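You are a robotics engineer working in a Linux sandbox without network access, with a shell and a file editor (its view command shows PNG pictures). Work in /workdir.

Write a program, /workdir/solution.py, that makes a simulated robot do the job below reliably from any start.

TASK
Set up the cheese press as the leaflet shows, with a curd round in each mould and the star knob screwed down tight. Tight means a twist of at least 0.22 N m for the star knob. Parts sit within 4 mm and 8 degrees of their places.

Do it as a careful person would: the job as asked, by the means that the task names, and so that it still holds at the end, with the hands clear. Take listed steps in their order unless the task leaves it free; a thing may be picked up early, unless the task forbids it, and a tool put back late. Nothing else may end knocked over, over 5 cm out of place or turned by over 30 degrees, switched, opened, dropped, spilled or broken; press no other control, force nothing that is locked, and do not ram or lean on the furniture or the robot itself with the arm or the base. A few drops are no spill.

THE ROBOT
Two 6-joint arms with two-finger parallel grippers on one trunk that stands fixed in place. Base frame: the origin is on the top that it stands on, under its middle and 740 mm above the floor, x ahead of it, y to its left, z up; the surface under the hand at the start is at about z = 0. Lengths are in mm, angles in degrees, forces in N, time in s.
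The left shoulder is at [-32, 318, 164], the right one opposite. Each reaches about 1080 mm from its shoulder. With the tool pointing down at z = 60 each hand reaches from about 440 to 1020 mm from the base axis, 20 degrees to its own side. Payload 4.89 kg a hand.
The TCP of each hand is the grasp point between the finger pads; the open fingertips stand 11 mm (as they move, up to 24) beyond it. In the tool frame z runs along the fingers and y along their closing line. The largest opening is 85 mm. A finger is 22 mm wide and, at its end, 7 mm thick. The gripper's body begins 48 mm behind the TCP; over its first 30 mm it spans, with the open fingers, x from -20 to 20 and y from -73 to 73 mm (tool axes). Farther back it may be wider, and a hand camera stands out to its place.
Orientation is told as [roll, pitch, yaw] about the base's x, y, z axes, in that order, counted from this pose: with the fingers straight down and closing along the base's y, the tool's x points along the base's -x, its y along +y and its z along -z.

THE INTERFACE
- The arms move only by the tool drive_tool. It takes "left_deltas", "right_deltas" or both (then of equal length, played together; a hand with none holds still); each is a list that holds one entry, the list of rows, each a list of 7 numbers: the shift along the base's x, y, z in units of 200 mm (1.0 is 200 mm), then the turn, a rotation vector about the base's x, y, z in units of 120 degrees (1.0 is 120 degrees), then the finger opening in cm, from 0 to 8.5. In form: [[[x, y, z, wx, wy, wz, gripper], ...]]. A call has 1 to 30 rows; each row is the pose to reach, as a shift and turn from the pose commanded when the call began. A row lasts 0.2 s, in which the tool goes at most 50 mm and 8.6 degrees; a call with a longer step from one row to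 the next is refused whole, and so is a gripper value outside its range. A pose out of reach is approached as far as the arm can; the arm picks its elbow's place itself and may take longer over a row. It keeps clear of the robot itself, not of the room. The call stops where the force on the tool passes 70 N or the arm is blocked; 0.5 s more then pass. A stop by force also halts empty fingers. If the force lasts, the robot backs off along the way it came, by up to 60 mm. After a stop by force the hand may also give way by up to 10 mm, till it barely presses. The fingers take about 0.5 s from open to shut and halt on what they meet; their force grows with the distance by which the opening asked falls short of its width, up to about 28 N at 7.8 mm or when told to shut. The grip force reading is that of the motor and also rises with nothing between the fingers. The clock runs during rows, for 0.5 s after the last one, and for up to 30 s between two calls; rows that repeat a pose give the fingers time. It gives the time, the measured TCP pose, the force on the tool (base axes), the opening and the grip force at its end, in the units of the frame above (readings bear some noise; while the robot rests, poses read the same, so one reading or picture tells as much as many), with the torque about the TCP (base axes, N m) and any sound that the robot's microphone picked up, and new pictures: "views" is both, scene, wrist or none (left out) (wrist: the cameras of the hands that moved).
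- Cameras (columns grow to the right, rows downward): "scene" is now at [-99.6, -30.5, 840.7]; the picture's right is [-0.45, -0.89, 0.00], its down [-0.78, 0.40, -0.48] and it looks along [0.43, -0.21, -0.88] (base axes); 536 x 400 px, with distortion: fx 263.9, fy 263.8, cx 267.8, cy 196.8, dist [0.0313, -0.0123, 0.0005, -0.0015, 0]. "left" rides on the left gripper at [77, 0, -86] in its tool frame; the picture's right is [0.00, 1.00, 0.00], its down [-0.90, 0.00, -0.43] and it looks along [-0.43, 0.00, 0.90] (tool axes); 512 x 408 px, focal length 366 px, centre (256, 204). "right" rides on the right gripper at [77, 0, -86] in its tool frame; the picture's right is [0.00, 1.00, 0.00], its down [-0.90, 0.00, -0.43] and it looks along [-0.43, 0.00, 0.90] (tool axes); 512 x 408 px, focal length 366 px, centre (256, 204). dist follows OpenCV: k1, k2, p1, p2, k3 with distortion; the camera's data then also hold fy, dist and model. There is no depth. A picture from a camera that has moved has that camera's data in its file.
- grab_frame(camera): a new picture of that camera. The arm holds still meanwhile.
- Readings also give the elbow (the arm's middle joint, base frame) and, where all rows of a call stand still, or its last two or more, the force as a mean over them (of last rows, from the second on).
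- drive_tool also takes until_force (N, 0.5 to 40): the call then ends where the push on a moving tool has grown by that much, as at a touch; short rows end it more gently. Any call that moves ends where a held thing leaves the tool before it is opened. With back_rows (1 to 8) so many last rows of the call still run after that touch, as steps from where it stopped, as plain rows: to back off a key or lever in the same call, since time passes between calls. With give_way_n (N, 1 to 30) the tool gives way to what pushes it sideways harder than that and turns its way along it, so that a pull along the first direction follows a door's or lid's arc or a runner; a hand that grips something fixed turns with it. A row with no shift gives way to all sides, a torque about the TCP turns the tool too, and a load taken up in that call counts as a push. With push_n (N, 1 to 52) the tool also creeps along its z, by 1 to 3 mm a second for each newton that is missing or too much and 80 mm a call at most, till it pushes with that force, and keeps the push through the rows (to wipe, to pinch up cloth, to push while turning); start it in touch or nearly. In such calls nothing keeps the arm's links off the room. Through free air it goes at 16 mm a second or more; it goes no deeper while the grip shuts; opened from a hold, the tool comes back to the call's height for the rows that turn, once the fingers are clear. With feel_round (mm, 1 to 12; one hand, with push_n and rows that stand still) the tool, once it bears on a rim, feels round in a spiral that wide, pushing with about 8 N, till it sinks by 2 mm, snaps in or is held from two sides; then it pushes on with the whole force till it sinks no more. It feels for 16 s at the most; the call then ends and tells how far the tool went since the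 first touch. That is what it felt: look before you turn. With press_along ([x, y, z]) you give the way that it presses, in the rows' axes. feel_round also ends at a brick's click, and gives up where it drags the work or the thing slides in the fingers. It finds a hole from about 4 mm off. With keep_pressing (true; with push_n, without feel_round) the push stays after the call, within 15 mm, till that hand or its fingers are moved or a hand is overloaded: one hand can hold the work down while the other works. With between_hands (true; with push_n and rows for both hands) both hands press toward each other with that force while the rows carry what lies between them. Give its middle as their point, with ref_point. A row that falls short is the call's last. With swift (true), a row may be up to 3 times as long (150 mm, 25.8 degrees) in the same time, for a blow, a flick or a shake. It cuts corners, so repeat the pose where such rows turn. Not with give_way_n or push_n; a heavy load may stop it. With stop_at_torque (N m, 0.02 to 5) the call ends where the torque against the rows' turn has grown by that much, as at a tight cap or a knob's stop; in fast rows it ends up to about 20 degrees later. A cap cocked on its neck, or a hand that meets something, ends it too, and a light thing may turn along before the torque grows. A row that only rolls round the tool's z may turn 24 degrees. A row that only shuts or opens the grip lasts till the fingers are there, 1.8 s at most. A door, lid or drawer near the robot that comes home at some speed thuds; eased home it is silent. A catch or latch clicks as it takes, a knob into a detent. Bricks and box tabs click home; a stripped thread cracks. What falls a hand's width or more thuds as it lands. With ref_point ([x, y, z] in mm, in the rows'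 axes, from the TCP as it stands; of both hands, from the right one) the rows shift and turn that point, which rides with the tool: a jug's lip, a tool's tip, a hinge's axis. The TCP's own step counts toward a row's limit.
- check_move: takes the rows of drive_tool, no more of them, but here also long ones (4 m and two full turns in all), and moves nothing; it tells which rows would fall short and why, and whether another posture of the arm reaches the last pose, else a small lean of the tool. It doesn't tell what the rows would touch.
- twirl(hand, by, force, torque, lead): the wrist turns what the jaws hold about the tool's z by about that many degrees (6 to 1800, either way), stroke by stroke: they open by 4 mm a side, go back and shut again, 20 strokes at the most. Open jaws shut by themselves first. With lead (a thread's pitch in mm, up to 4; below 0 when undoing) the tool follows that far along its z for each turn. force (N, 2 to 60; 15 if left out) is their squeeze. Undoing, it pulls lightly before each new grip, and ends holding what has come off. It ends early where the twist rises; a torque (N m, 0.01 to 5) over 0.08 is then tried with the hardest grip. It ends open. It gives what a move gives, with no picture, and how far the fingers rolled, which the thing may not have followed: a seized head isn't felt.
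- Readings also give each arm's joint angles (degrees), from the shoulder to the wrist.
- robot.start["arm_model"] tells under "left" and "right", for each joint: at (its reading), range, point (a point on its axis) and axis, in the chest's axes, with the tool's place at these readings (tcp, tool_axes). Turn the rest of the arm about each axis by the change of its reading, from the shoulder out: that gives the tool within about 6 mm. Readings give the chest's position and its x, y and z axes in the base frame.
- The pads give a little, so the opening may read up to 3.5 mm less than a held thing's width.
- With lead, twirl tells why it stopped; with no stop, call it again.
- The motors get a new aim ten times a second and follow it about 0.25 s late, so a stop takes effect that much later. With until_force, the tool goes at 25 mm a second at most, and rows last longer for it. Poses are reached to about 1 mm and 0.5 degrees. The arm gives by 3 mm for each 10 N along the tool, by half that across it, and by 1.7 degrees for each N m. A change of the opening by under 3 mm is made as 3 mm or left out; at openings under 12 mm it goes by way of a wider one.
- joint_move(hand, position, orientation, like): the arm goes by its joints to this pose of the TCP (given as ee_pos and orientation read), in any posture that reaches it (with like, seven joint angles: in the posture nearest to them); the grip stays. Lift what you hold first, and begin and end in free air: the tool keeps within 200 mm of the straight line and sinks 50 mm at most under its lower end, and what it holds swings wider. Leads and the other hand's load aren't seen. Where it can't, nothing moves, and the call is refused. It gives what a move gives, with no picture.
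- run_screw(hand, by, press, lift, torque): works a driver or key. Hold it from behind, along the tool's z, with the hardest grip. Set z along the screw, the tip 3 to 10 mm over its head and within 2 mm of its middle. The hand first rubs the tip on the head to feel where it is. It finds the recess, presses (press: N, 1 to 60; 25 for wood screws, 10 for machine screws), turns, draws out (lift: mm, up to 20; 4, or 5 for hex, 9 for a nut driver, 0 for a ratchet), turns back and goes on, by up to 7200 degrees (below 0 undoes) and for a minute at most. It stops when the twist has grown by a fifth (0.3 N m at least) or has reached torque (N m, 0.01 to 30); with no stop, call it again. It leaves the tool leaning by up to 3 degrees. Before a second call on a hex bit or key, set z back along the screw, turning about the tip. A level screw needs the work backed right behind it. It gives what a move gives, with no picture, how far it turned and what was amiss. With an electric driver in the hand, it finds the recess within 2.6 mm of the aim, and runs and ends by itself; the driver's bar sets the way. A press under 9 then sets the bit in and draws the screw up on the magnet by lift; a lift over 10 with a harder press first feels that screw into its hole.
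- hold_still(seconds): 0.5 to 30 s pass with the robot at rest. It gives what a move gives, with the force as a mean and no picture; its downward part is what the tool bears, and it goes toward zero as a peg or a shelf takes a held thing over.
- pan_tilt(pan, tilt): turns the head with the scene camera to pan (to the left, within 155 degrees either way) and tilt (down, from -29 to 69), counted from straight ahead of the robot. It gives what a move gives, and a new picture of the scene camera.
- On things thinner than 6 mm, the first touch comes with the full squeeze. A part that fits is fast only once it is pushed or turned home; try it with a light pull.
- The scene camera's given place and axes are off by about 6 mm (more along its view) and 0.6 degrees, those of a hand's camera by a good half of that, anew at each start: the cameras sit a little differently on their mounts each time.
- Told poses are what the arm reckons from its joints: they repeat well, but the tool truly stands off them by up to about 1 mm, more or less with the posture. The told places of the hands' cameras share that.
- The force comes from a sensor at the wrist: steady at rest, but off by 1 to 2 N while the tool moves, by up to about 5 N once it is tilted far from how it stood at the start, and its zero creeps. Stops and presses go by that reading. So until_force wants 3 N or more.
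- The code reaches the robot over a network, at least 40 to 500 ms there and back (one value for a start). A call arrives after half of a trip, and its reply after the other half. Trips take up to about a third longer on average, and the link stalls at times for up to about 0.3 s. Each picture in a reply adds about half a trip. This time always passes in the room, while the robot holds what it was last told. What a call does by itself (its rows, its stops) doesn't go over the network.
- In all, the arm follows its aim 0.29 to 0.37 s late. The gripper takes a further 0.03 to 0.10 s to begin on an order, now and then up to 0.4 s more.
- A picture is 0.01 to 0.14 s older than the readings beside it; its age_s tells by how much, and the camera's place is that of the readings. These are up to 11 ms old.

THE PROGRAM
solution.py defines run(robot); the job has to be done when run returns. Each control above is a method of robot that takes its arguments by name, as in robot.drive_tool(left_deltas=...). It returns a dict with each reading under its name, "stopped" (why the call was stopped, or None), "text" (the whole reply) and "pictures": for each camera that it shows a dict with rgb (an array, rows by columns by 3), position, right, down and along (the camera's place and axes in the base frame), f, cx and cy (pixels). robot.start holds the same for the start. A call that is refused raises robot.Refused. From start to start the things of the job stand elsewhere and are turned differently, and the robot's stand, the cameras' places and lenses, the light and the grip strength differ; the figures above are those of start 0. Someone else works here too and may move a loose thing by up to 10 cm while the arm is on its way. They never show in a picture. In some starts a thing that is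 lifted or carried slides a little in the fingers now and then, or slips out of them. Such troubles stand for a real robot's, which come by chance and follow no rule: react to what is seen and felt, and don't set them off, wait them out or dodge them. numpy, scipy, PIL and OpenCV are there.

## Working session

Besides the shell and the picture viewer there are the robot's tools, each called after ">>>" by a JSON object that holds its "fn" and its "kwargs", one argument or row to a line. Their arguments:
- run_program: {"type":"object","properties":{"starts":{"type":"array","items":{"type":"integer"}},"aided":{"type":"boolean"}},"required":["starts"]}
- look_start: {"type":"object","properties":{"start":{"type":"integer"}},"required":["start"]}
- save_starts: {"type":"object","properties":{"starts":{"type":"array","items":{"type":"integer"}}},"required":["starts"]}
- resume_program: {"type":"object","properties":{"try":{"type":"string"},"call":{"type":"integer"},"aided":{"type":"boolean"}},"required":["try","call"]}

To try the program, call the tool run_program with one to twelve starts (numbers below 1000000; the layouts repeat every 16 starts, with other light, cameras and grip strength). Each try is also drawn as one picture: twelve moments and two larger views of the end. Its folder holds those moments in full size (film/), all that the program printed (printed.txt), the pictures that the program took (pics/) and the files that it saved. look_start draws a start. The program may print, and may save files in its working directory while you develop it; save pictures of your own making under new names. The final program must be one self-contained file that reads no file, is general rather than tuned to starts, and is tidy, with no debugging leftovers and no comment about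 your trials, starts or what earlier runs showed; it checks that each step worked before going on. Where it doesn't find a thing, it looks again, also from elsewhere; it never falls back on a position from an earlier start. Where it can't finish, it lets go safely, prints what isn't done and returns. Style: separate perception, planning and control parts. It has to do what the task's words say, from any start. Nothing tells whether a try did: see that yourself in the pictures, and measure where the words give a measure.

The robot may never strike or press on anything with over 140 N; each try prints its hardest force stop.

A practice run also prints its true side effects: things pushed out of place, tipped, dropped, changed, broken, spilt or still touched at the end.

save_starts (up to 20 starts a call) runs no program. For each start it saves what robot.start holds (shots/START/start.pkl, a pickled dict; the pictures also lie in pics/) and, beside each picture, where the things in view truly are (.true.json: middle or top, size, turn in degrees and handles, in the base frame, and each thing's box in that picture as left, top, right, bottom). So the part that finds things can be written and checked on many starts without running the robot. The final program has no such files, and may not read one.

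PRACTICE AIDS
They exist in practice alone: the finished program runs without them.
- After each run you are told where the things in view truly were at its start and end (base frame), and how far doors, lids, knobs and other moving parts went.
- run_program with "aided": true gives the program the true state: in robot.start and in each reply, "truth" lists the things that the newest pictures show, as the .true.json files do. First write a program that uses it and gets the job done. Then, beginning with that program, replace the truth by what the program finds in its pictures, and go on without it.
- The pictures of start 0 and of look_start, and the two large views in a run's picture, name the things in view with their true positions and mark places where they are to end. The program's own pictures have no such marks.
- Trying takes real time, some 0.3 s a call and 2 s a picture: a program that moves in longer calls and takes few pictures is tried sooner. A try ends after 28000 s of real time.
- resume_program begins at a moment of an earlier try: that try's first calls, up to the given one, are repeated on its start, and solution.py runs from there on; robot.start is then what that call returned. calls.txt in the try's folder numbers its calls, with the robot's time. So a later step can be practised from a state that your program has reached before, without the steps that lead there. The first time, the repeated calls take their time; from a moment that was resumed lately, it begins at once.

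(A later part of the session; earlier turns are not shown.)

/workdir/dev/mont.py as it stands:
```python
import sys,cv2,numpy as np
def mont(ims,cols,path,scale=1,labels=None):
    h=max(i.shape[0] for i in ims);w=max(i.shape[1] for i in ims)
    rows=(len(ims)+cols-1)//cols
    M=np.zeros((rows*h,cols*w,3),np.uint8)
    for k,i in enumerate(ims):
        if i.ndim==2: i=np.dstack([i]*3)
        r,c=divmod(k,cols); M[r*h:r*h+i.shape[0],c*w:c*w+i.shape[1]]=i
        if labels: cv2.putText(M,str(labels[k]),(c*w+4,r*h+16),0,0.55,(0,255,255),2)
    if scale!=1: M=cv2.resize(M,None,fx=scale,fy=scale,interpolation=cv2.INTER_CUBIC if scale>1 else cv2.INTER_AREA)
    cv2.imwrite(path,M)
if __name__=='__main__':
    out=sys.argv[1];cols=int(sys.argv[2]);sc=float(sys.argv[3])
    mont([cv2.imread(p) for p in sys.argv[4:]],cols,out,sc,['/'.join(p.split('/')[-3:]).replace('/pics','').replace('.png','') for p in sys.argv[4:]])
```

View /workdir/view/a.png

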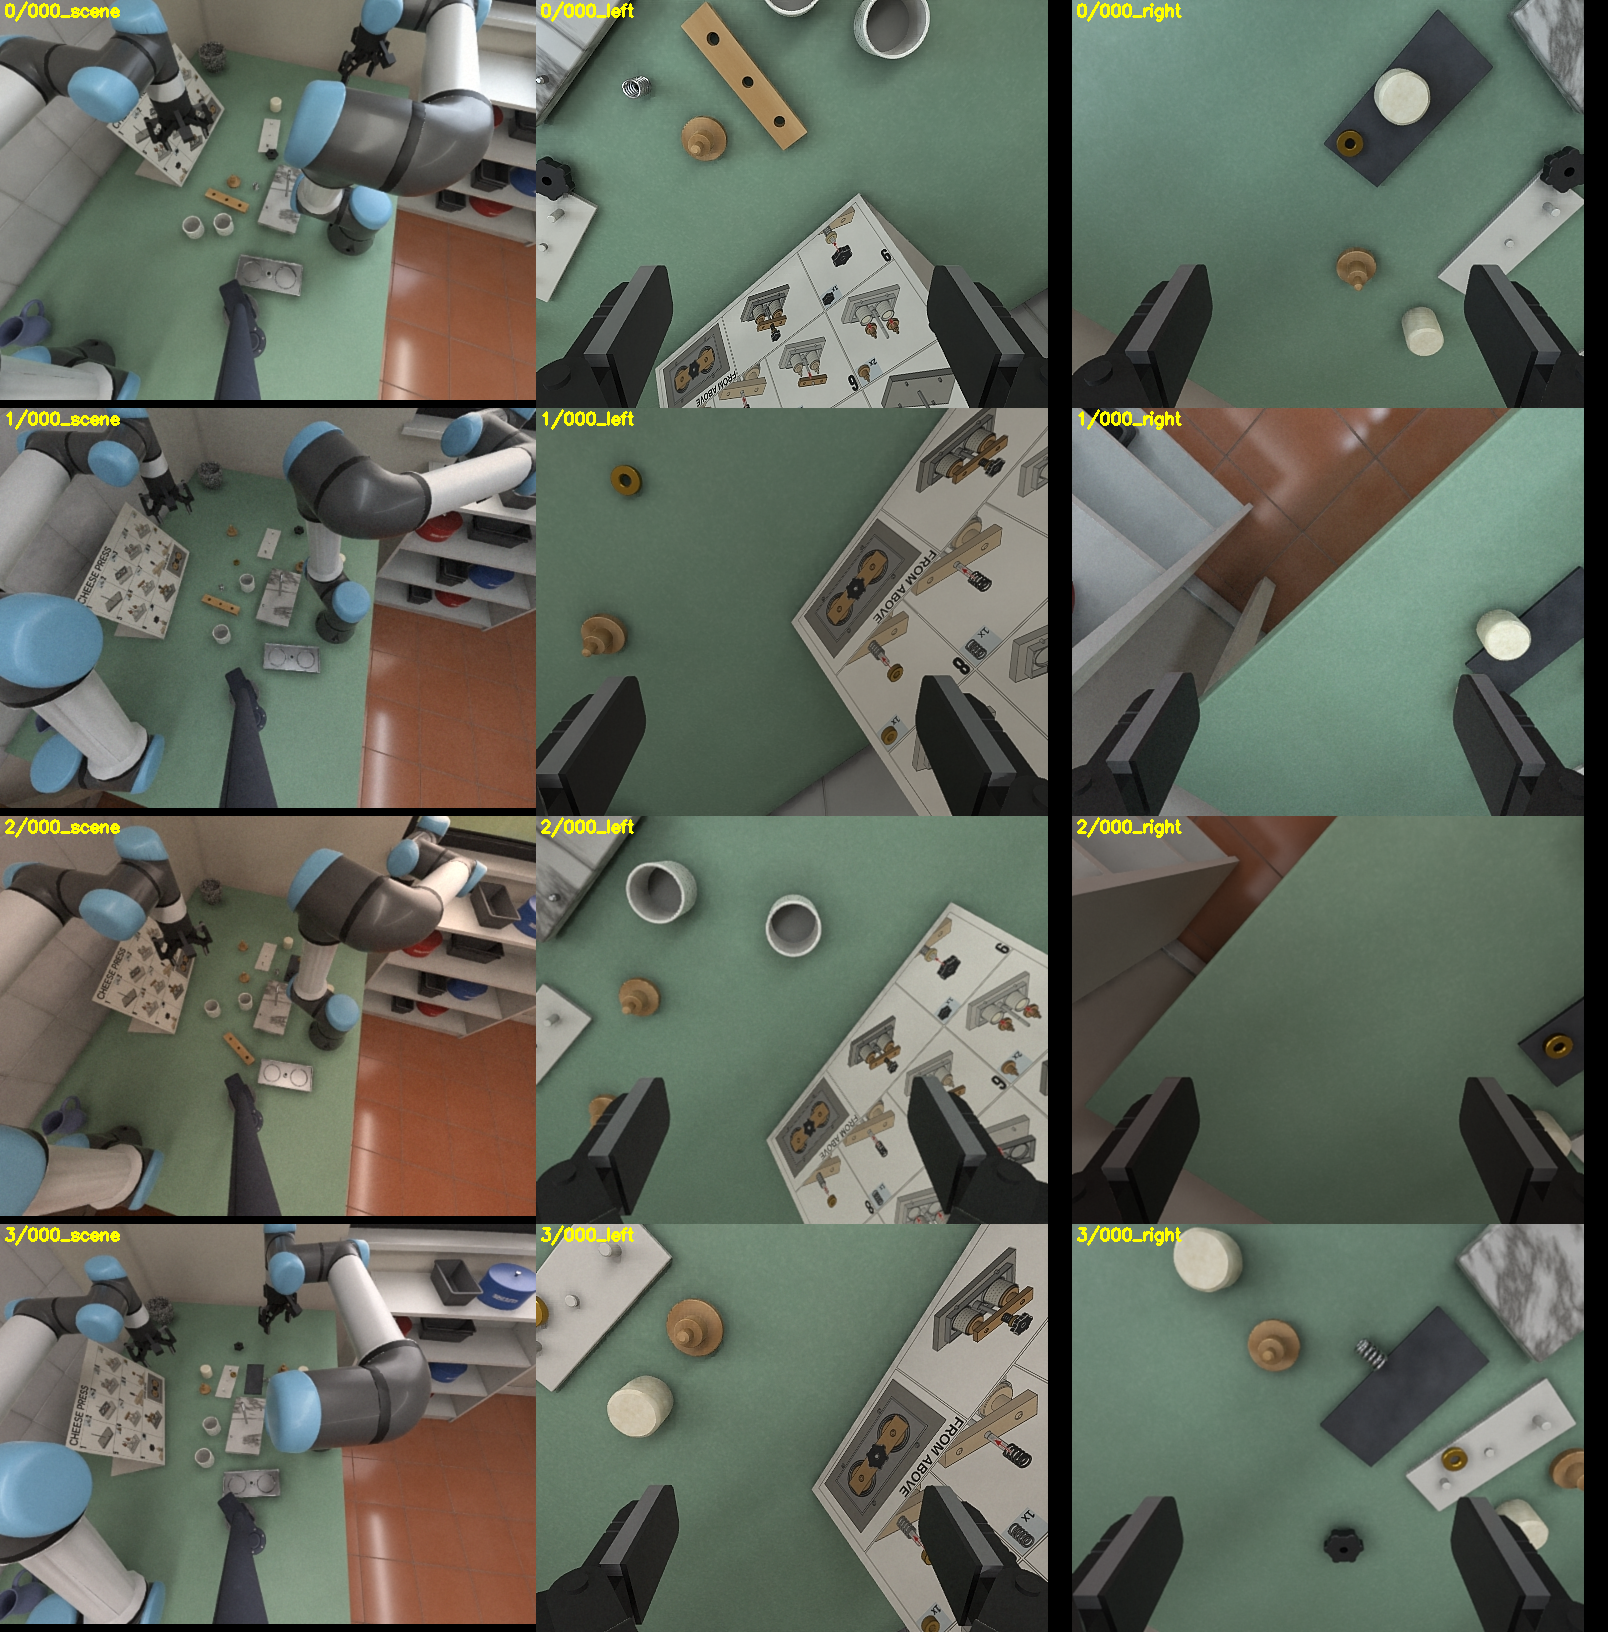

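```bash
cd /workdir; python3 dev/mont.py view/a.png 3 1 shots/{4,5,6,7,8,9,10,11,12,13,14,15}/pics/000_scene.png
```

```text
(no output)
```

View /workdir/view/a.png

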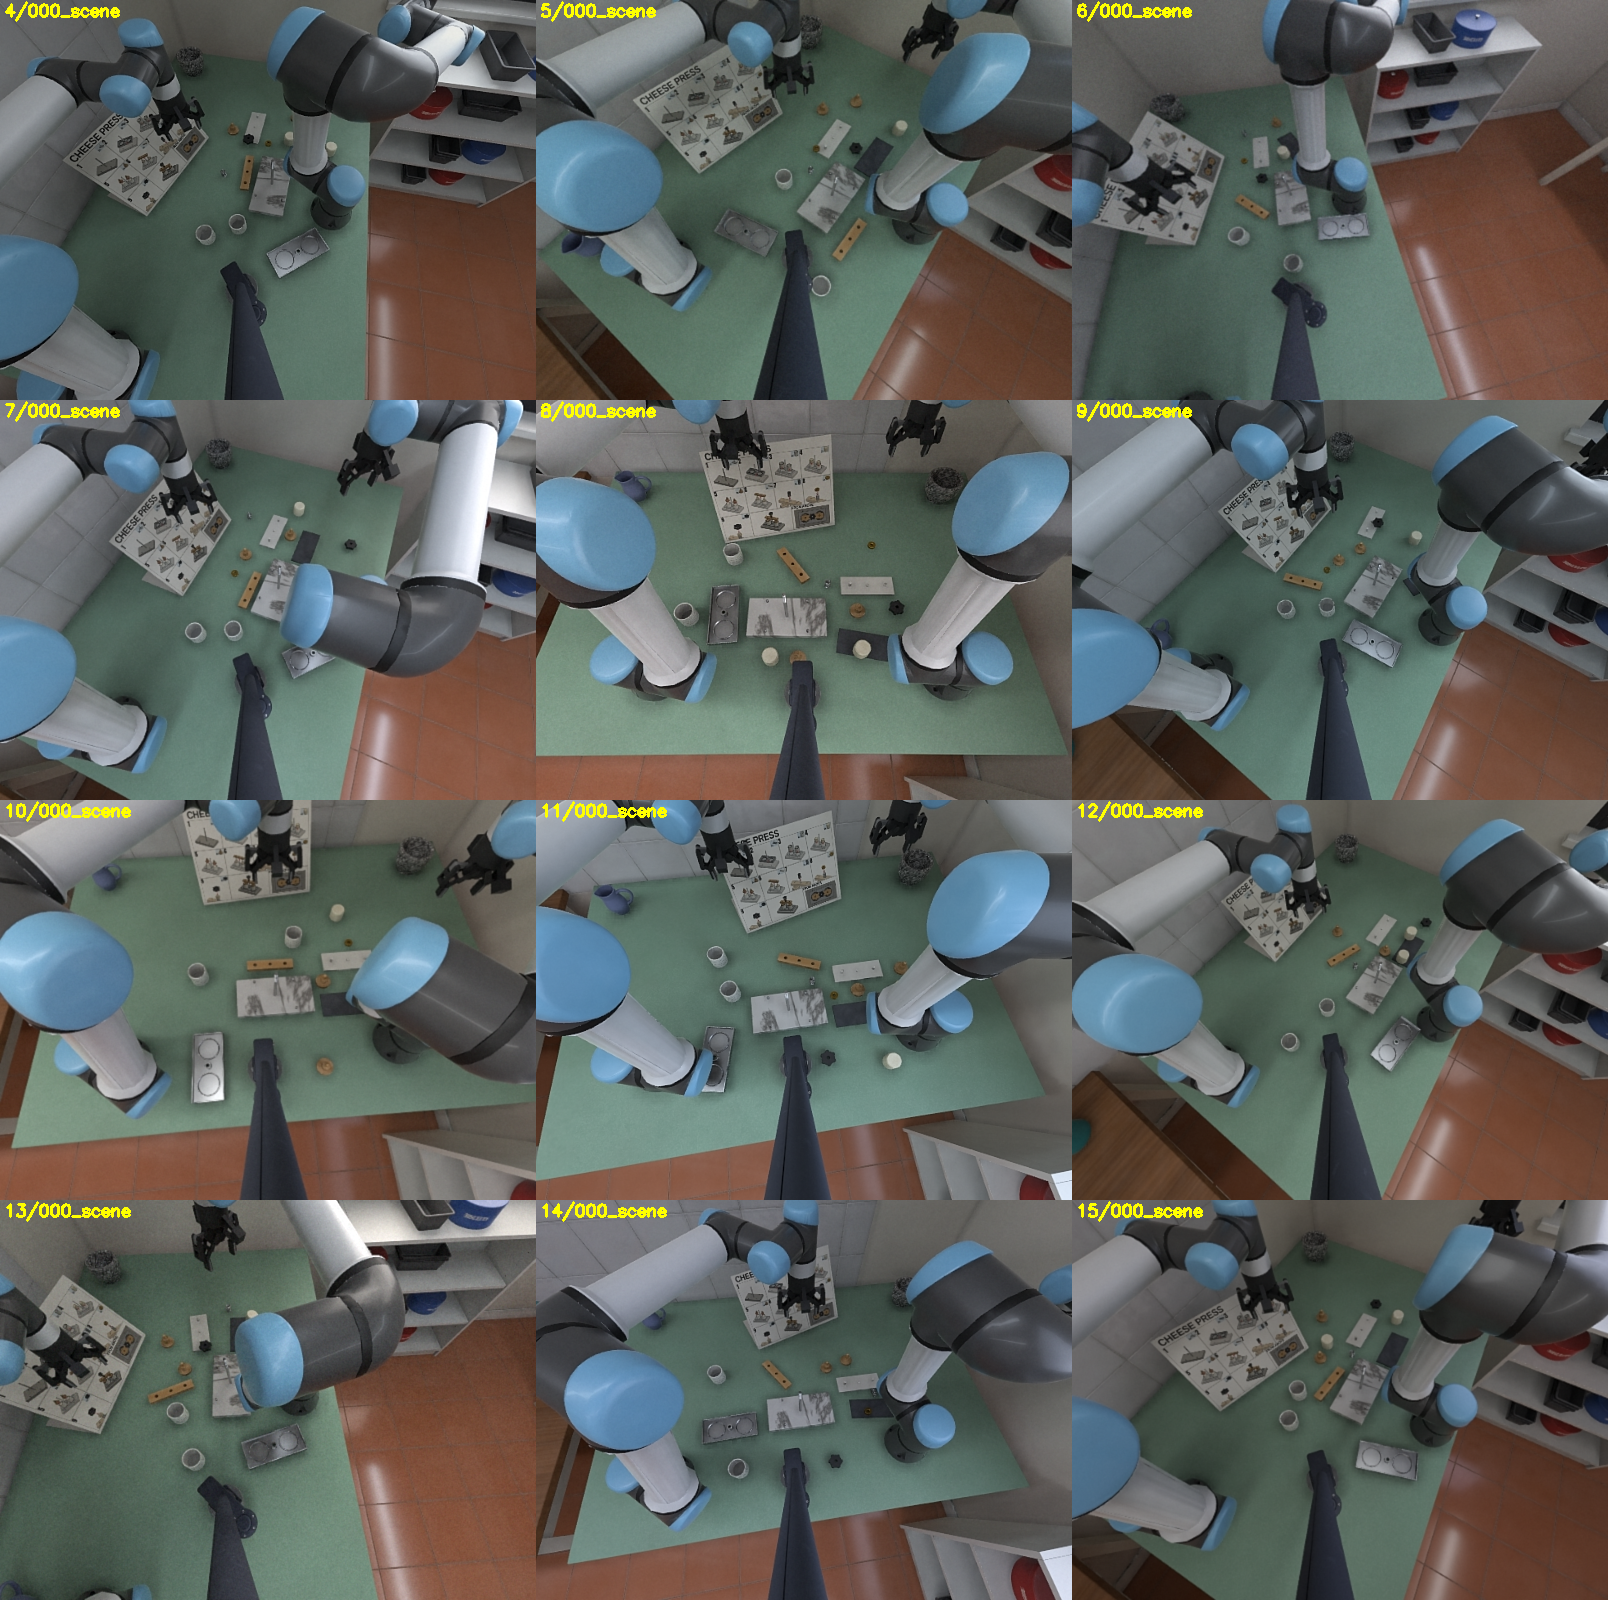

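```bash
cd /workdir; cat > dev/xlib.py <<'E'
import numpy as np, cv2
from scipy.spatial.transform import Rotation as Rot
R0=np.diag([-1.,1,-1])
def ori(r,p,y): return Rot.from_euler('xyz',[r,p,y],degrees=True).as_matrix()@R0
class Arm:
    def __init__(s,robot,h):
        s.r=robot;s.h=h;s.last=robot.start
        s.p=np.array(robot.start[h+'_ee_pos'],float);s.R=ori(*robot.start[h+'_orientation']);s.g=8.5
    def rows(s,p,R,g=None,step=45,ang=8):
        if g is None: g=s.g
        d=np.array(p,float)-s.p;w=Rot.from_matrix(R@s.R.T).as_rotvec(degrees=True)
        n=int(max(1,np.ceil(np.linalg.norm(d)/step),np.ceil(np.linalg.norm(w)/ang)))
        return [list(d*k/n/200)+list(w*k/n/120)+[g] for k in range(1,n+1)]
    def go(s,p,R=None,g=None,step=45,hold=0,**kw):
        if R is None: R=s.R
        rows=s.rows(p,R,g,step)
        rows+= [rows[-1]]*hold
        o=s.r.drive_tool(**{s.h+'_deltas':[[[float(v) for v in r] for r in rows]]},**kw)
        s.last=o
        if g is not None: s.g=g
        if o['stopped']:
            print('STOP',o['stopped']);s.p=np.array(o[s.h+'_ee_pos']);s.R=ori(*o[s.h+'_orientation'])
        else: s.p=np.array(p,float);s.R=R
        return o
    def check(s,p,R):
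        d=np.array(p,float)-s.p;w=Rot.from_matrix(R@s.R.T).as_rotvec(degrees=True)
        return s.r.check_move(**{s.h+'_deltas':[[[float(v) for v in list(d/200)+list(w/120)+[8.5]]]]})
E
cat dev/xlib.py > solution.py; cat >> solution.py <<'E'
def run(robot):
    L=Arm(robot,'left')
    o=L.go([500,170,330],ori(0,0,0));print(o['text'])
    L.go([480,150,290],ori(0,-25,10),views='wrist')
    L.go([540,230,270],ori(0,-25,10),views='wrist')
    L.go([560,140,270],ori(0,-25,10),views='wrist')
    L.go([580,50,270],ori(0,-25,10),views='wrist')
    L.go([520,30,190],ori(0,-25,10),views='wrist')
    L.go([500,130,190],ori(0,-25,10),views='wrist')
    o=L.go([480,220,190],ori(0,-25,10),views='wrist')
    print(o['text'])
    L.go([480,220,330],ori(0,0,0))
    print(L.check([102,14,60],ori(0,0,0))['text'])
    print(L.check([-94,-59,60],ori(0,0,0))['text'])
    print(L.check([-31,-301,60],ori(0,0,0))['text'])
    o=L.check([7,-105,60],ori(0,0,0))
    print({k:v for k,v in o.items()})
E
```

```text
(no output)
```

>>> {"fn": "run_program", "kwargs": {
  "starts": [8],
  "aided": true
}}

```text
start 8: the program ran to its end; ended at 19 s after 13 calls; force stops 0; side effects: none; picture: runs/002_start8/film.png
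truly, at the start (base frame, mm): drip pan middle [248.0, 253.0, 12.0], turned 4.0 degrees; cheese mould middle [238.0, 366.0, 28.0], turned 82.0 degrees; curd round middle [125.0, -177.0, 29.0], turned -91.0 degrees; wooden follower middle [102.0, 14.0, 26.0], turned -83.0 degrees; cheese mould middle [467.0, 245.0, 28.0], turned -91.0 degrees; curd round middle [105.0, 95.0, 23.0], turned 159.0 degrees; wooden follower middle [260.0, -179.0, 26.0], turned -89.0 degrees; press bar middle [436.0, 36.0, 8.0], turned -145.0 degrees; press spring middle [357.0, -85.0, 15.0], turned 29.0 degrees; thrust washer middle [525.0, -255.0, 5.0], turned 8.0 degrees; star knob middle [268.0, -306.0, 11.0], turned -139.0 degrees; leaflet middle [672.0, 103.0, 133.0], turned -78.0 degrees; mortar middle [769.0, -545.0, 45.0], turned -20.0 degrees; drying board middle [354.0, -220.0, 14.0], turned -90.0 degrees
truly, at the end (base frame, mm): drip pan middle [248.0, 253.0, 12.0], turned 4.0 degrees; cheese mould middle [238.0, 366.0, 28.0], turned 82.0 degrees; curd round middle [125.0, -177.0, 29.0], turned -91.0 degrees; wooden follower middle [102.0, 14.0, 26.0], turned -83.0 degrees; cheese mould middle [467.0, 245.0, 28.0], turned -91.0 degrees; curd round middle [105.0, 95.0, 23.0], turned 159.0 degrees; wooden follower middle [260.0, -179.0, 26.0], turned -89.0 degrees; press bar middle [436.0, 36.0, 8.0], turned -145.0 degrees; press spring middle [357.0, -85.0, 15.0], turned 29.0 degrees; thrust washer middle [525.0, -255.0, 5.0], turned 8.0 degrees; star knob middle [268.0, -306.0, 11.0], turned -139.0 degrees; leaflet middle [672.0, 103.0, 133.0], turned -78.0 degrees; mortar middle [769.0, -545.0, 45.0], turned -20.0 degrees; drying board middle [354.0, -220.0, 14.0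], turned -90.0 degrees; press base middle [234.0, 50.0, 91.0], turned -90.0 degrees
ody; short by 27.0 mm and 0.0 degrees; no clear posture reaches the last pose from here; it does with the tool turned by [0.0, 15.0, 0.0] degrees about the base axes)", 'left hand would fall short': "row 1 (row 1: the arm would meet the robot's body; short by 27.0 mm and 0.0 degrees; no clear posture reaches the last pose from here; it does with the tool turned by [0.0, 15.0, 0.0] degrees about the base axes)", 'truth': [{'name': 'drip pan', 'centre': [248.0, 253.0, 12.0], 'size': [200.0, 92.0, 24.0], 'yaw': 4.0, 'tilt': 0, 'foot_top_z': [0.0, 24.0]}, {'name': 'cheese mould', 'centre': [238.0, 366.0, 28.0], 'size': [58.0, 58.0, 56.0], 'yaw': 82.0, 'tilt': 0, 'foot_top_z': [0.0, 56.0]}, {'name': 'curd round', 'centre': [125.0, -177.0, 29.0], 'size': [48.0, 48.0, 46.0], 'yaw': -91.0, 'tilt': 0, 'foot_top_z': [6.0, 52.0]}, {'name': 'wooden follower', 'centre': [102.0, 14.0, 26.0], 'size': [50.0, 50.0, 52.0], 'yaw': -83.0, 'tilt': 0, 'foot_top_z': [0.0, 52.0]}, {'name': 'cheese mould', 'centre': [467.0, 245.0, 28.0], 'size': [58.0, 58.0, 56.0], 'yaw': -91.0, 'tilt': 0, 'foot_top_z': [0.0, 56.0]}, {'name': 'curd round', 'centre': [105.0, 95.0, 23.0], 'size': [48.0, 48.0, 46.0], 'yaw': 159.0, 'tilt': 0, 'foot_top_z': [0.0, 46.0]}, {'name': 'wooden follower', 'centre': [260.0, -179.0, 26.0], 'size': [50.0, 50.0, 52.0], 'yaw': -89.0, 'tilt': 0, 'foot_top_z': [0.0, 52.0]}, {'name': 'press bar', 'centre': [436.0, 36.0, 8.0], 'size': [160.0, 34.0, 16.0], 'yaw': -145.0, 'tilt': 0, 'foot_top_z': [0.0, 16.0]}, {'name': 'press spring', 'centre': [357.0, -85.0, 15.0], 'size': [20.0, 19.0, 30.0], 'yaw': 29.0, 'tilt': 0, 'foot_top_z': [0.0, 30.0]}, {'name': 'thrust washer', 'centre': [525.0, -255.0, 5.0],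 'size': [28.0, 28.0, 9.0], 'yaw': 8.0, 'tilt': 0, 'foot_top_z': [0.0, 9.0]}, {'name': 'star knob', 'centre': [268.0, -306.0, 11.0], 'size': [51.0, 45.0, 22.0], 'yaw': -139.0, 'tilt': 0, 'foot_top_z': [0.0, 22.0]}, {'name': 'leaflet', 'centre': [672.0, 103.0, 133.0], 'size': [420.0, 193.0, 265.0], 'yaw': -78.0, 'tilt': 0, 'foot_top_z': [0.0, 265.0]}, {'name': 'mortar', 'centre': [769.0, -545.0, 45.0], 'size': [130.0, 127.0, 90.0], 'yaw': -20.0, 'tilt': 0, 'foot_top_z': [0.0, 90.0]}, {'name': 'drying board', 'centre': [354.0, -220.0, 14.0], 'size': [180.0, 70.0, 28.0], 'yaw': -90.0, 'tilt': 0, 'foot_top_z': [0.0, 28.0]}, {'name': 'press base', 'centre': [234.0, 50.0, 91.0], 'size': [250.0, 130.0, 181.0], 'yaw': -90.0, 'tilt': 0, 'foot_top_z': [0.0, 181.0]}], 'pictures': {}}
```

```bash
cd /workdir; ls runs runs/002_start8 runs/002_start8/*/; cut -c1-400 runs/002_start8/printed.txt; cat runs/002_start8/calls.txt | cut -c1-200;  python3 dev/mont.py view/a.png 3 1.2 runs/002_start8/pics/*left.png
```

```text
runs:
002_start8

runs/002_start8:
calls.txt
film
film.png
pics
printed.txt
solution.py

runs/002_start8/film/:
00_0s.png
01_0s.png
02_5s.png
03_5s.png
04_5s.png
05_11s.png
06_11s.png
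07_17s.png
08_17s.png
09_17s.png
10_19s.png
11_19s.png

runs/002_start8/pics/:
000_left.json
000_left.png
000_right.json
000_right.png
000_scene.json
000_scene.png
002_left.json
002_left.png
003_left.json
003_left.png
005_left.json
005_left.png
006_left.json
006_left.png
007_left.json
007_left.png
009_left.json
009_left.png
010_left.json
010_left.png
time_s: 1.5
left_ee_pos: [499.4, 170.2, 330.0]
left_orientation: [0.0, -0.2, 0.0]
left_wrist_force: [0.7, 0.5, -0.1]
left_wrist_torque: [-0.08, 0.1, 0.01]
left_grip_width: 85.2
left_grasp_force: 0.0
left_joint angles: [14.3, -0.7, 0.0, 93.2, 92.7, 90.0, 14.3]
left_elbow: [53.1, 414.0, 589.2]
right_ee_pos: [642.4, -308.1, 294.3]
right_orientation: [0.0, 0.0, 0.0]
right_wrist_force: [0.1, 0.1, -0.2]
right_wrist_torque: [-0.02, 0.01, 0.0]
right_grip_width: 85.2
right_grasp_force: 0.1
right_joint angles: [-2.2, 12.0, 0.0, 84.4, 96.3, 90.0, -2.2]
right_elbow: [148.0, -416.1, 579.9]
left joints allow a turn about the tool's z of: [190.0, -160.0]
chest position: [0.1, 0.1, 164.0]
chest axes: [[1.0, 0.0001, 0.0], [-0.0001, 1.0, 0.0], [0.0, 0.0, 1.0]]
head pan, tilt: [0.1, 64.5]
time_s: 14.8
left_ee_pos: [480.0, 220.1, 189.9]
left_orientation: [-0.1, -25.2, 9.9]
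left_wrist_force: [1.9, -1.2, 0.3]
left_wrist_torque: [0.15, 0.25, 0.11]
left_grip_width: 85.2
left_grasp_force: 0.1
left_joint angles: [14.0, -7.8, 0.0, 131.2, 146.7, 99.8, 21.8]
left_elbow: [2.0, 427.1, 585.0]
right_ee_pos: [642.4, -308.0, 294.4]
right_orientation: [0.0, 0.0, 0.0]
right_wrist_force: [0.1, 0.6, -0.1]
right_wrist_torque: [-0.07, 0.01, -0.01]
right_grip_width: 85.2
right_grasp_force: 0.2
right_joint angles: [-2.2, 12.0, 0.0, 84.4, 96.4, 90.0, -2.2]
right_elbow: [148.0, -416.1, 579.9]
left joints allow a turn about the tool's z of: [190.0, -150.0]
chest position: [0.1, 0.1, 164.0]
chest axes: [[1.0, 0.0001, 0.0], [-0.0001, 1.0, 0.0], [0.0, 0.0, 1.0]]
head pan, tilt: [0.1, 64.5]
every row is in reach
left hand would fall short: row 1 (row 1: the arm would meet the robot's body; short by 207.0 mm and 0.0 degrees; no clear posture reaches the last pose from here; it does with the tool turned by [-30.0, 0.0, 0.0] degrees about the base axes)
left hand would fall short: row 1 (row 1: the arm would meet the other arm; short by 245.0 mm and 0.0 degrees; no clear posture reaches the last pose from here)
{'stopped': None, 'text': "left hand would fall short: row 1 (row 1: the arm would meet the robot's body; short by 27.0 mm and 0.0 degrees; no clear posture reaches the last pose from here; it does with the tool turned by [0.0, 15.0, 0.0] degrees about the base axes)", 'left hand would fall short': "row 1 (row 1: the arm would meet the robot's body; short by 27.0 mm and 0.0 degrees; no clear postu
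1 1.5 s drive_tool
2 3.3 s drive_tool
3 5.3 s drive_tool
4 7.2 s drive_tool
5 9.1 s drive_tool
6 11.0 s drive_tool
7 12.9 s drive_tool
8 14.8 s drive_tool
9 16.8 s drive_tool
10 17.4 s check_move
11 17.8 s check_move
12 18.3 s check_move
13 18.8 s check_move
```

View /workdir/view/a.png

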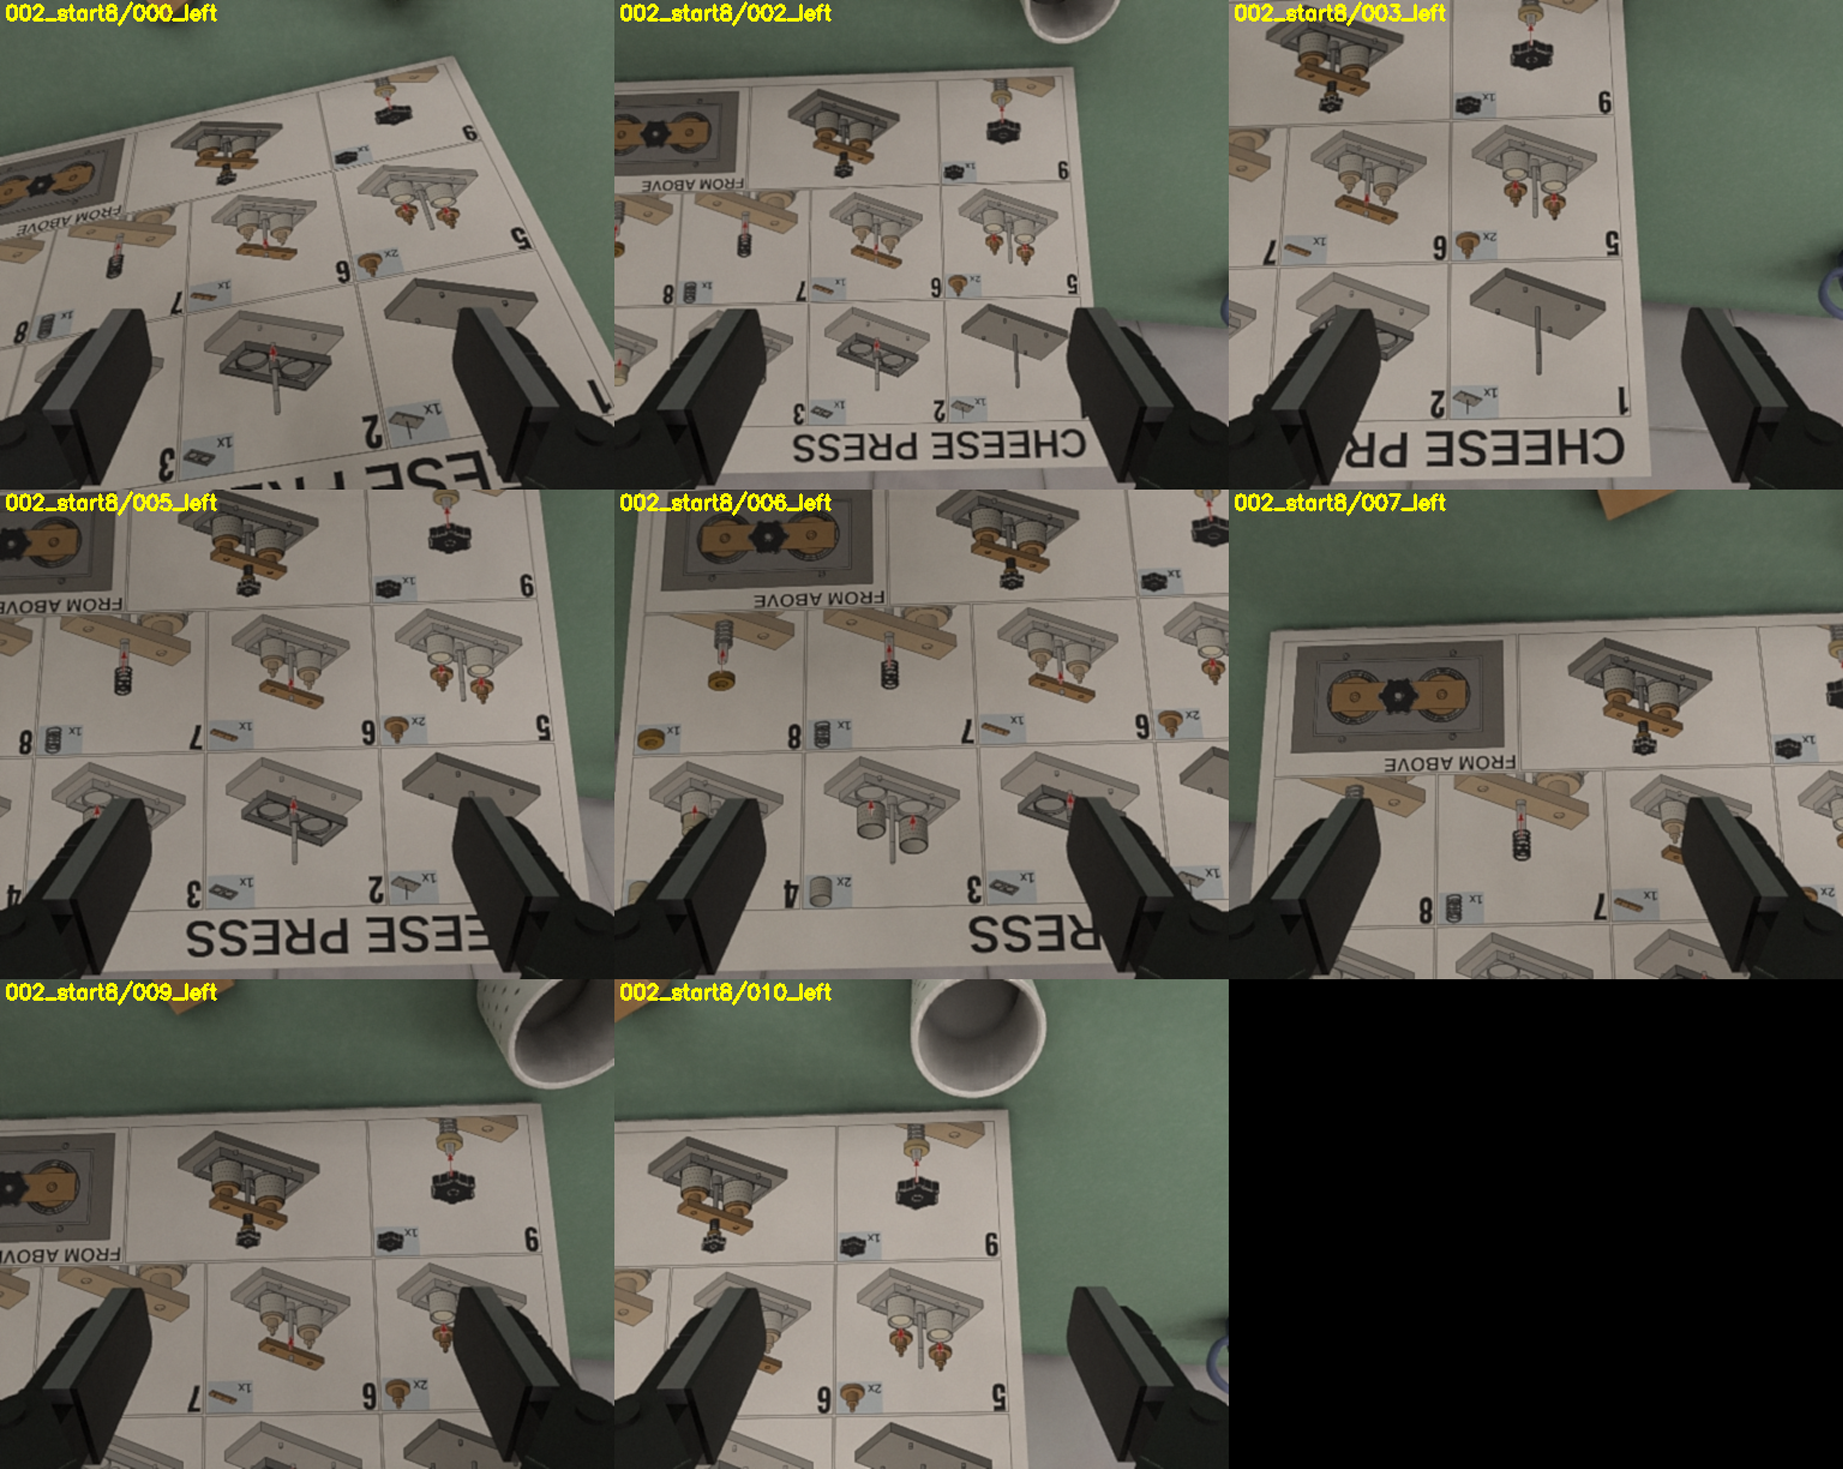

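View /workdir/runs/002_start8/film.png

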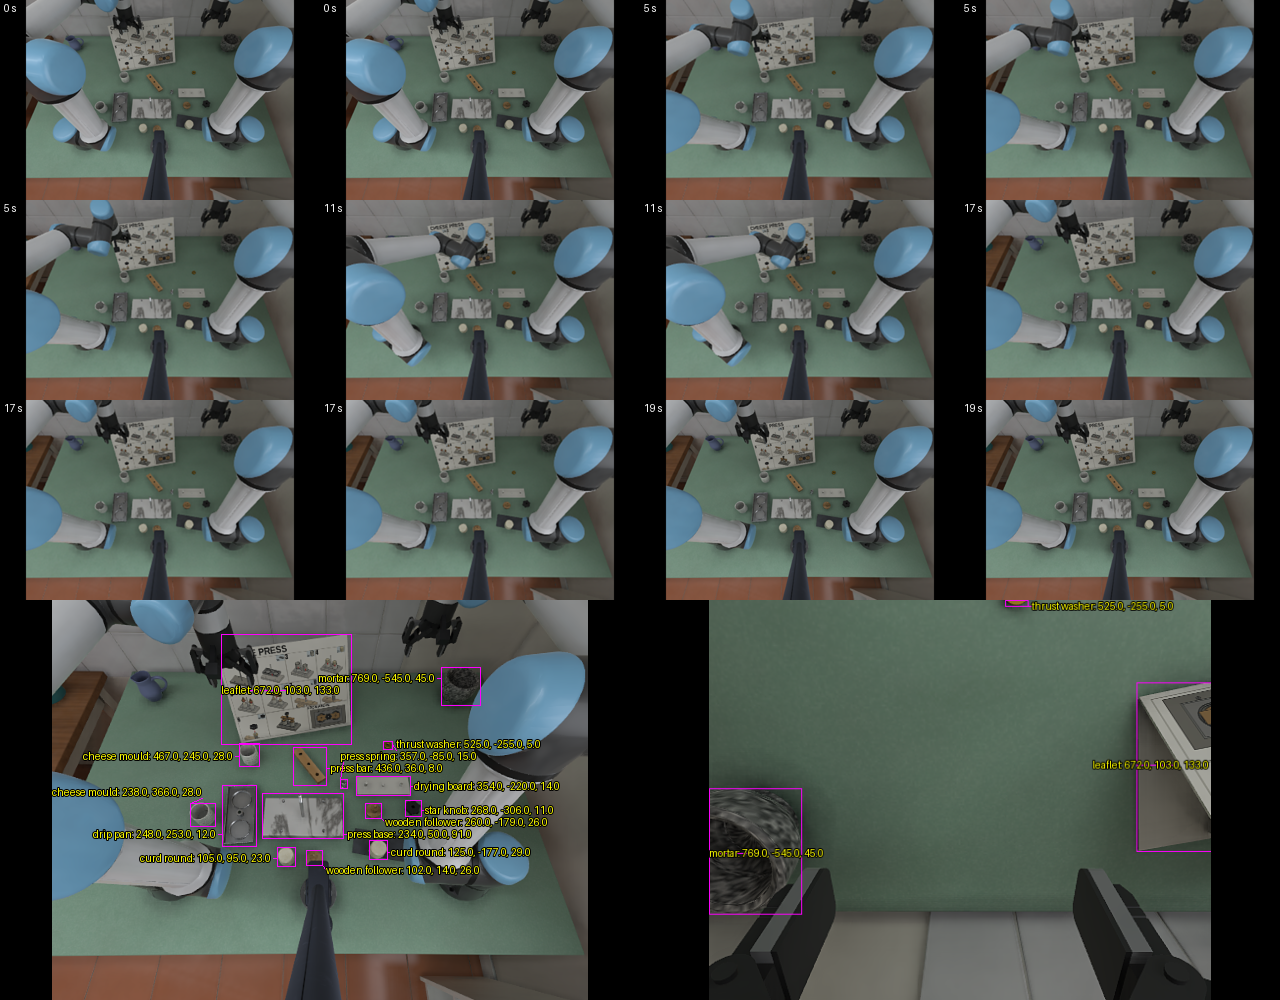

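```bash
cd /workdir; python3 - <<'E'
import cv2,numpy as np,sys
sys.path.insert(0,'dev');from mont import mont
ims=[]
for n in ['003','006','007','010']:
    i=cv2.imread(f'runs/002_start8/pics/{n}_left.png')[::-1,::-1]
    i=np.clip(i*1.5,0,255).astype(np.uint8)
    ims.append(i)
mont(ims,2,'view/a.png',1.9)
E
```

```text
(no output)
```

View /workdir/view/a.png

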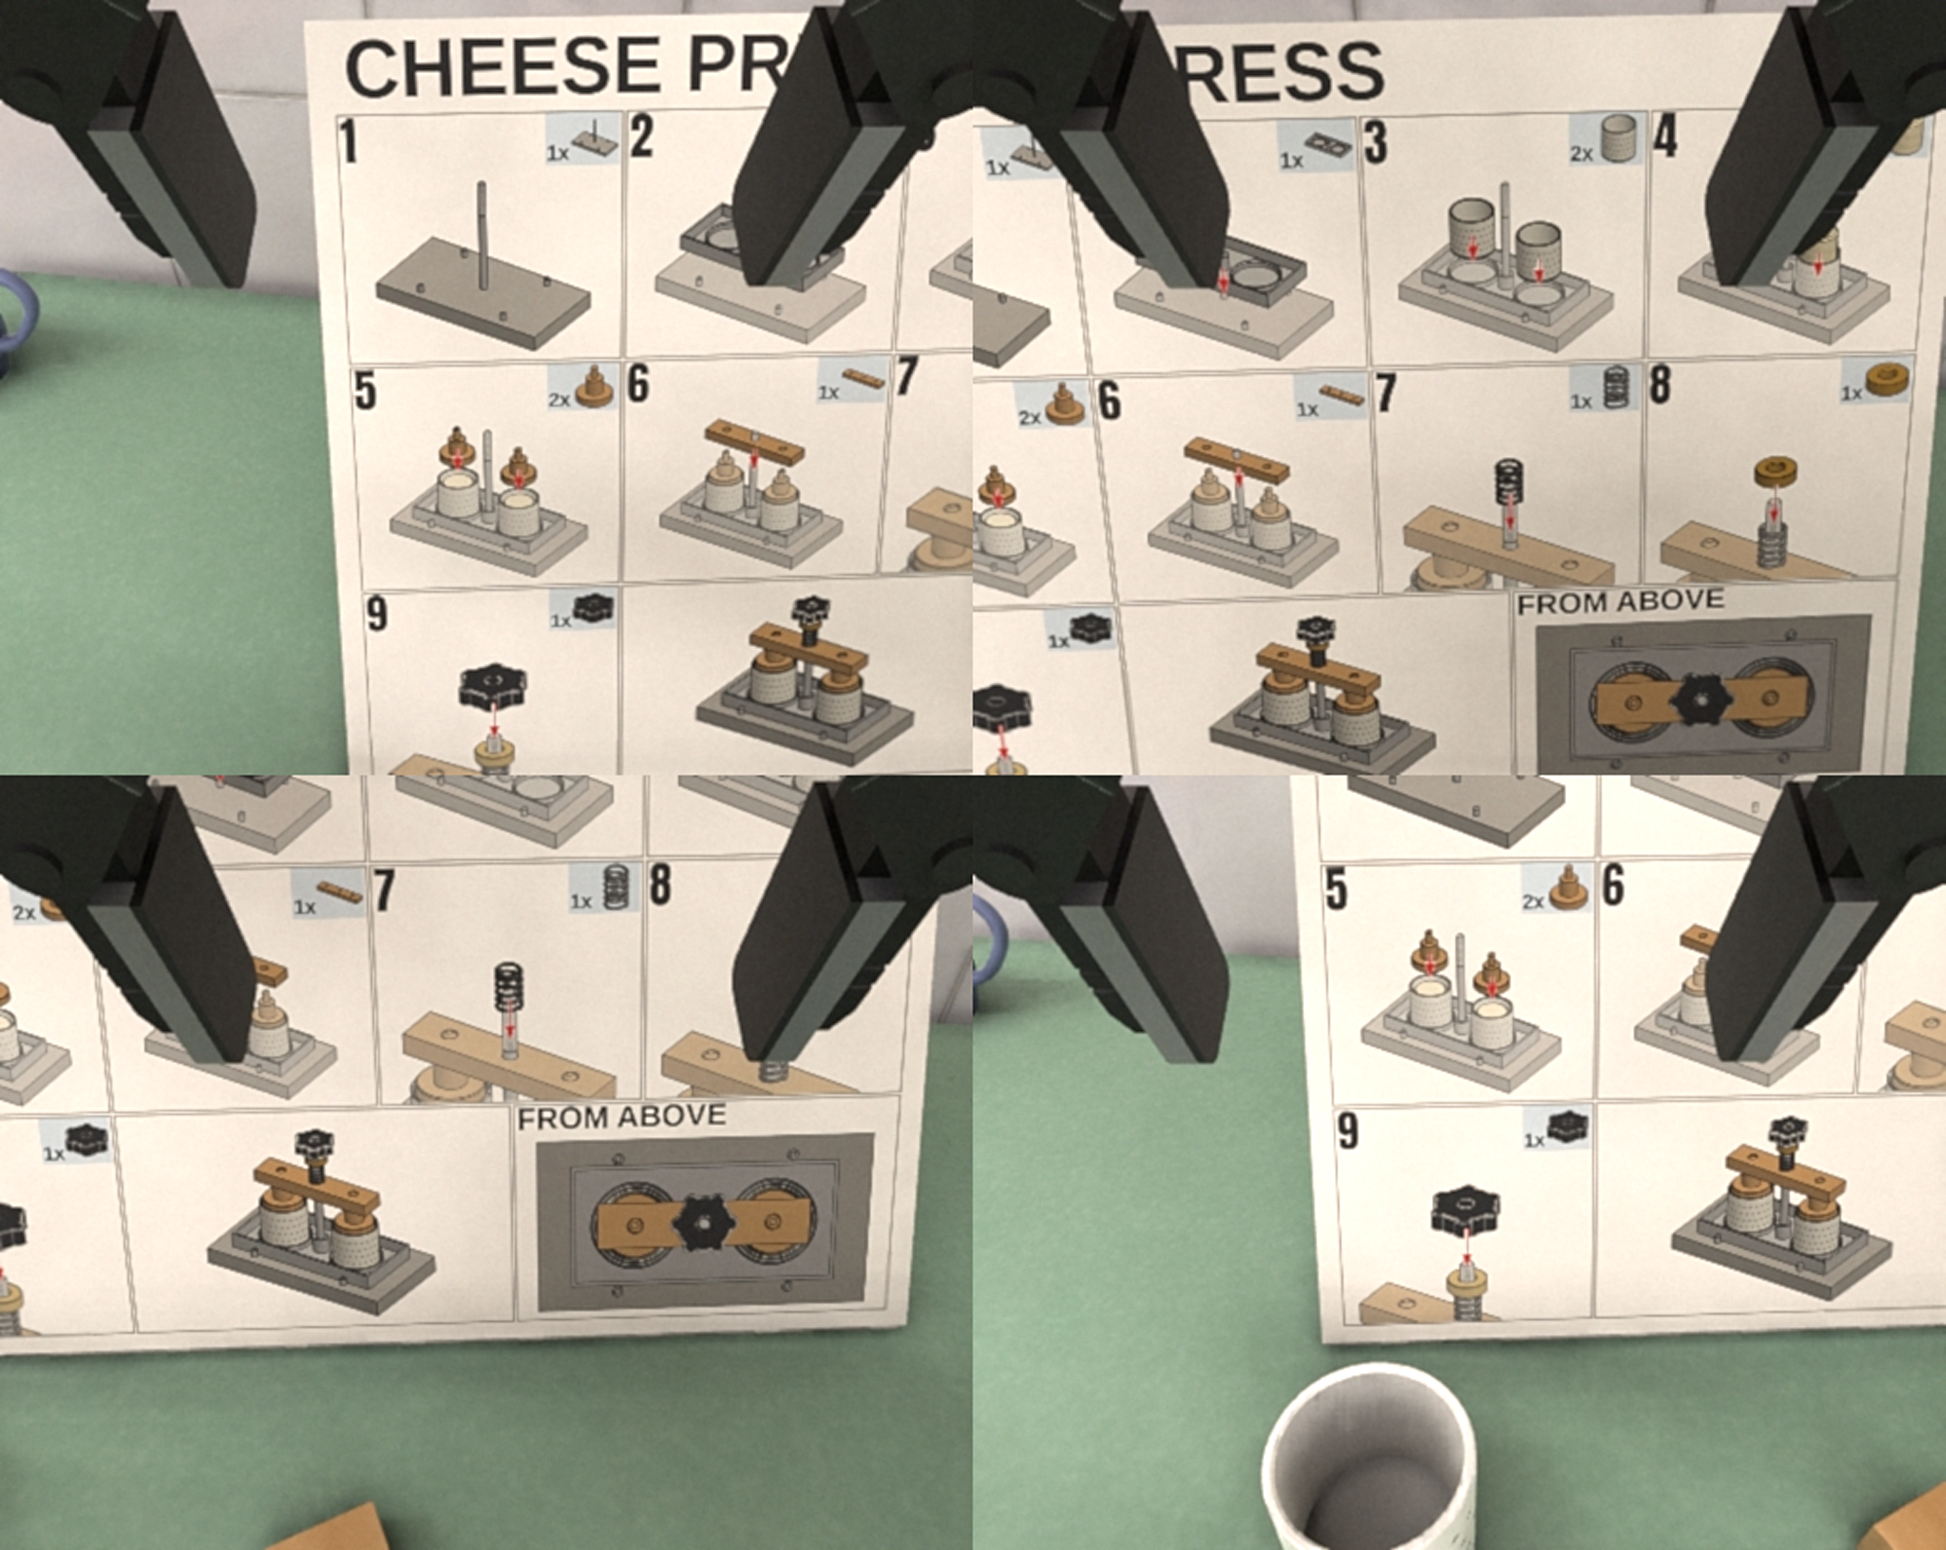

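```bash
cd /workdir; cat >> dev/xlib.py <<'E'
CAMP=np.array([77.,0,-86]);CAMA=np.array([-0.4305,0,0.9026])
def lookpose(t,d,yaw,pitch=0,ax=None):
    R=ori(0,pitch,yaw)
    a=CAMA if ax is None else ax
    return np.array(t,float)-R@a*d-R@CAMP,R
def hop(A,p,R,z=260,**kw):
    if A.p[2]<z: A.go([A.p[0],A.p[1],z])
    A.go([p[0],p[1],max(z,p[2])],R)
    return A.go(p,R,**kw)
E
cat dev/xlib.py > solution.py; cat >> solution.py <<'E'
def run(robot):
    L=Arm(robot,'left');Rr=Arm(robot,'right')
    L.go([450,170,330],ori(0,0,0))
    def look(A,t,d,yaw,pitch=0):
        p,R=lookpose(t,d,yaw,pitch);o=hop(A,p,R,views='wrist');print(t,p.round(),o[A.h+'_joint angles'])
    look(L,[248,253,5],220,-60,20)
    look(L,[248,253,5],200,-90,-20)
    look(L,[467,245,30],170,-20,10)
    look(L,[436,36,10],190,-60,20)
    look(L,[234,50,20],330,-90,10)
    look(L,[234,50,165],170,-90,-40)
    look(L,[234,50,100],280,-90,-40)
    hop(L,[400,400,300],ori(0,0,0))
    look(Rr,[525,-255,5],140,0,0)
    look(Rr,[357,-85,15],150,90,0)
    look(Rr,[357,-85,15],170,120,-25)
    look(Rr,[268,-306,11],160,90,10)
    look(Rr,[260,-179,26],180,120,-25)
E
```

```text
(no output)
```

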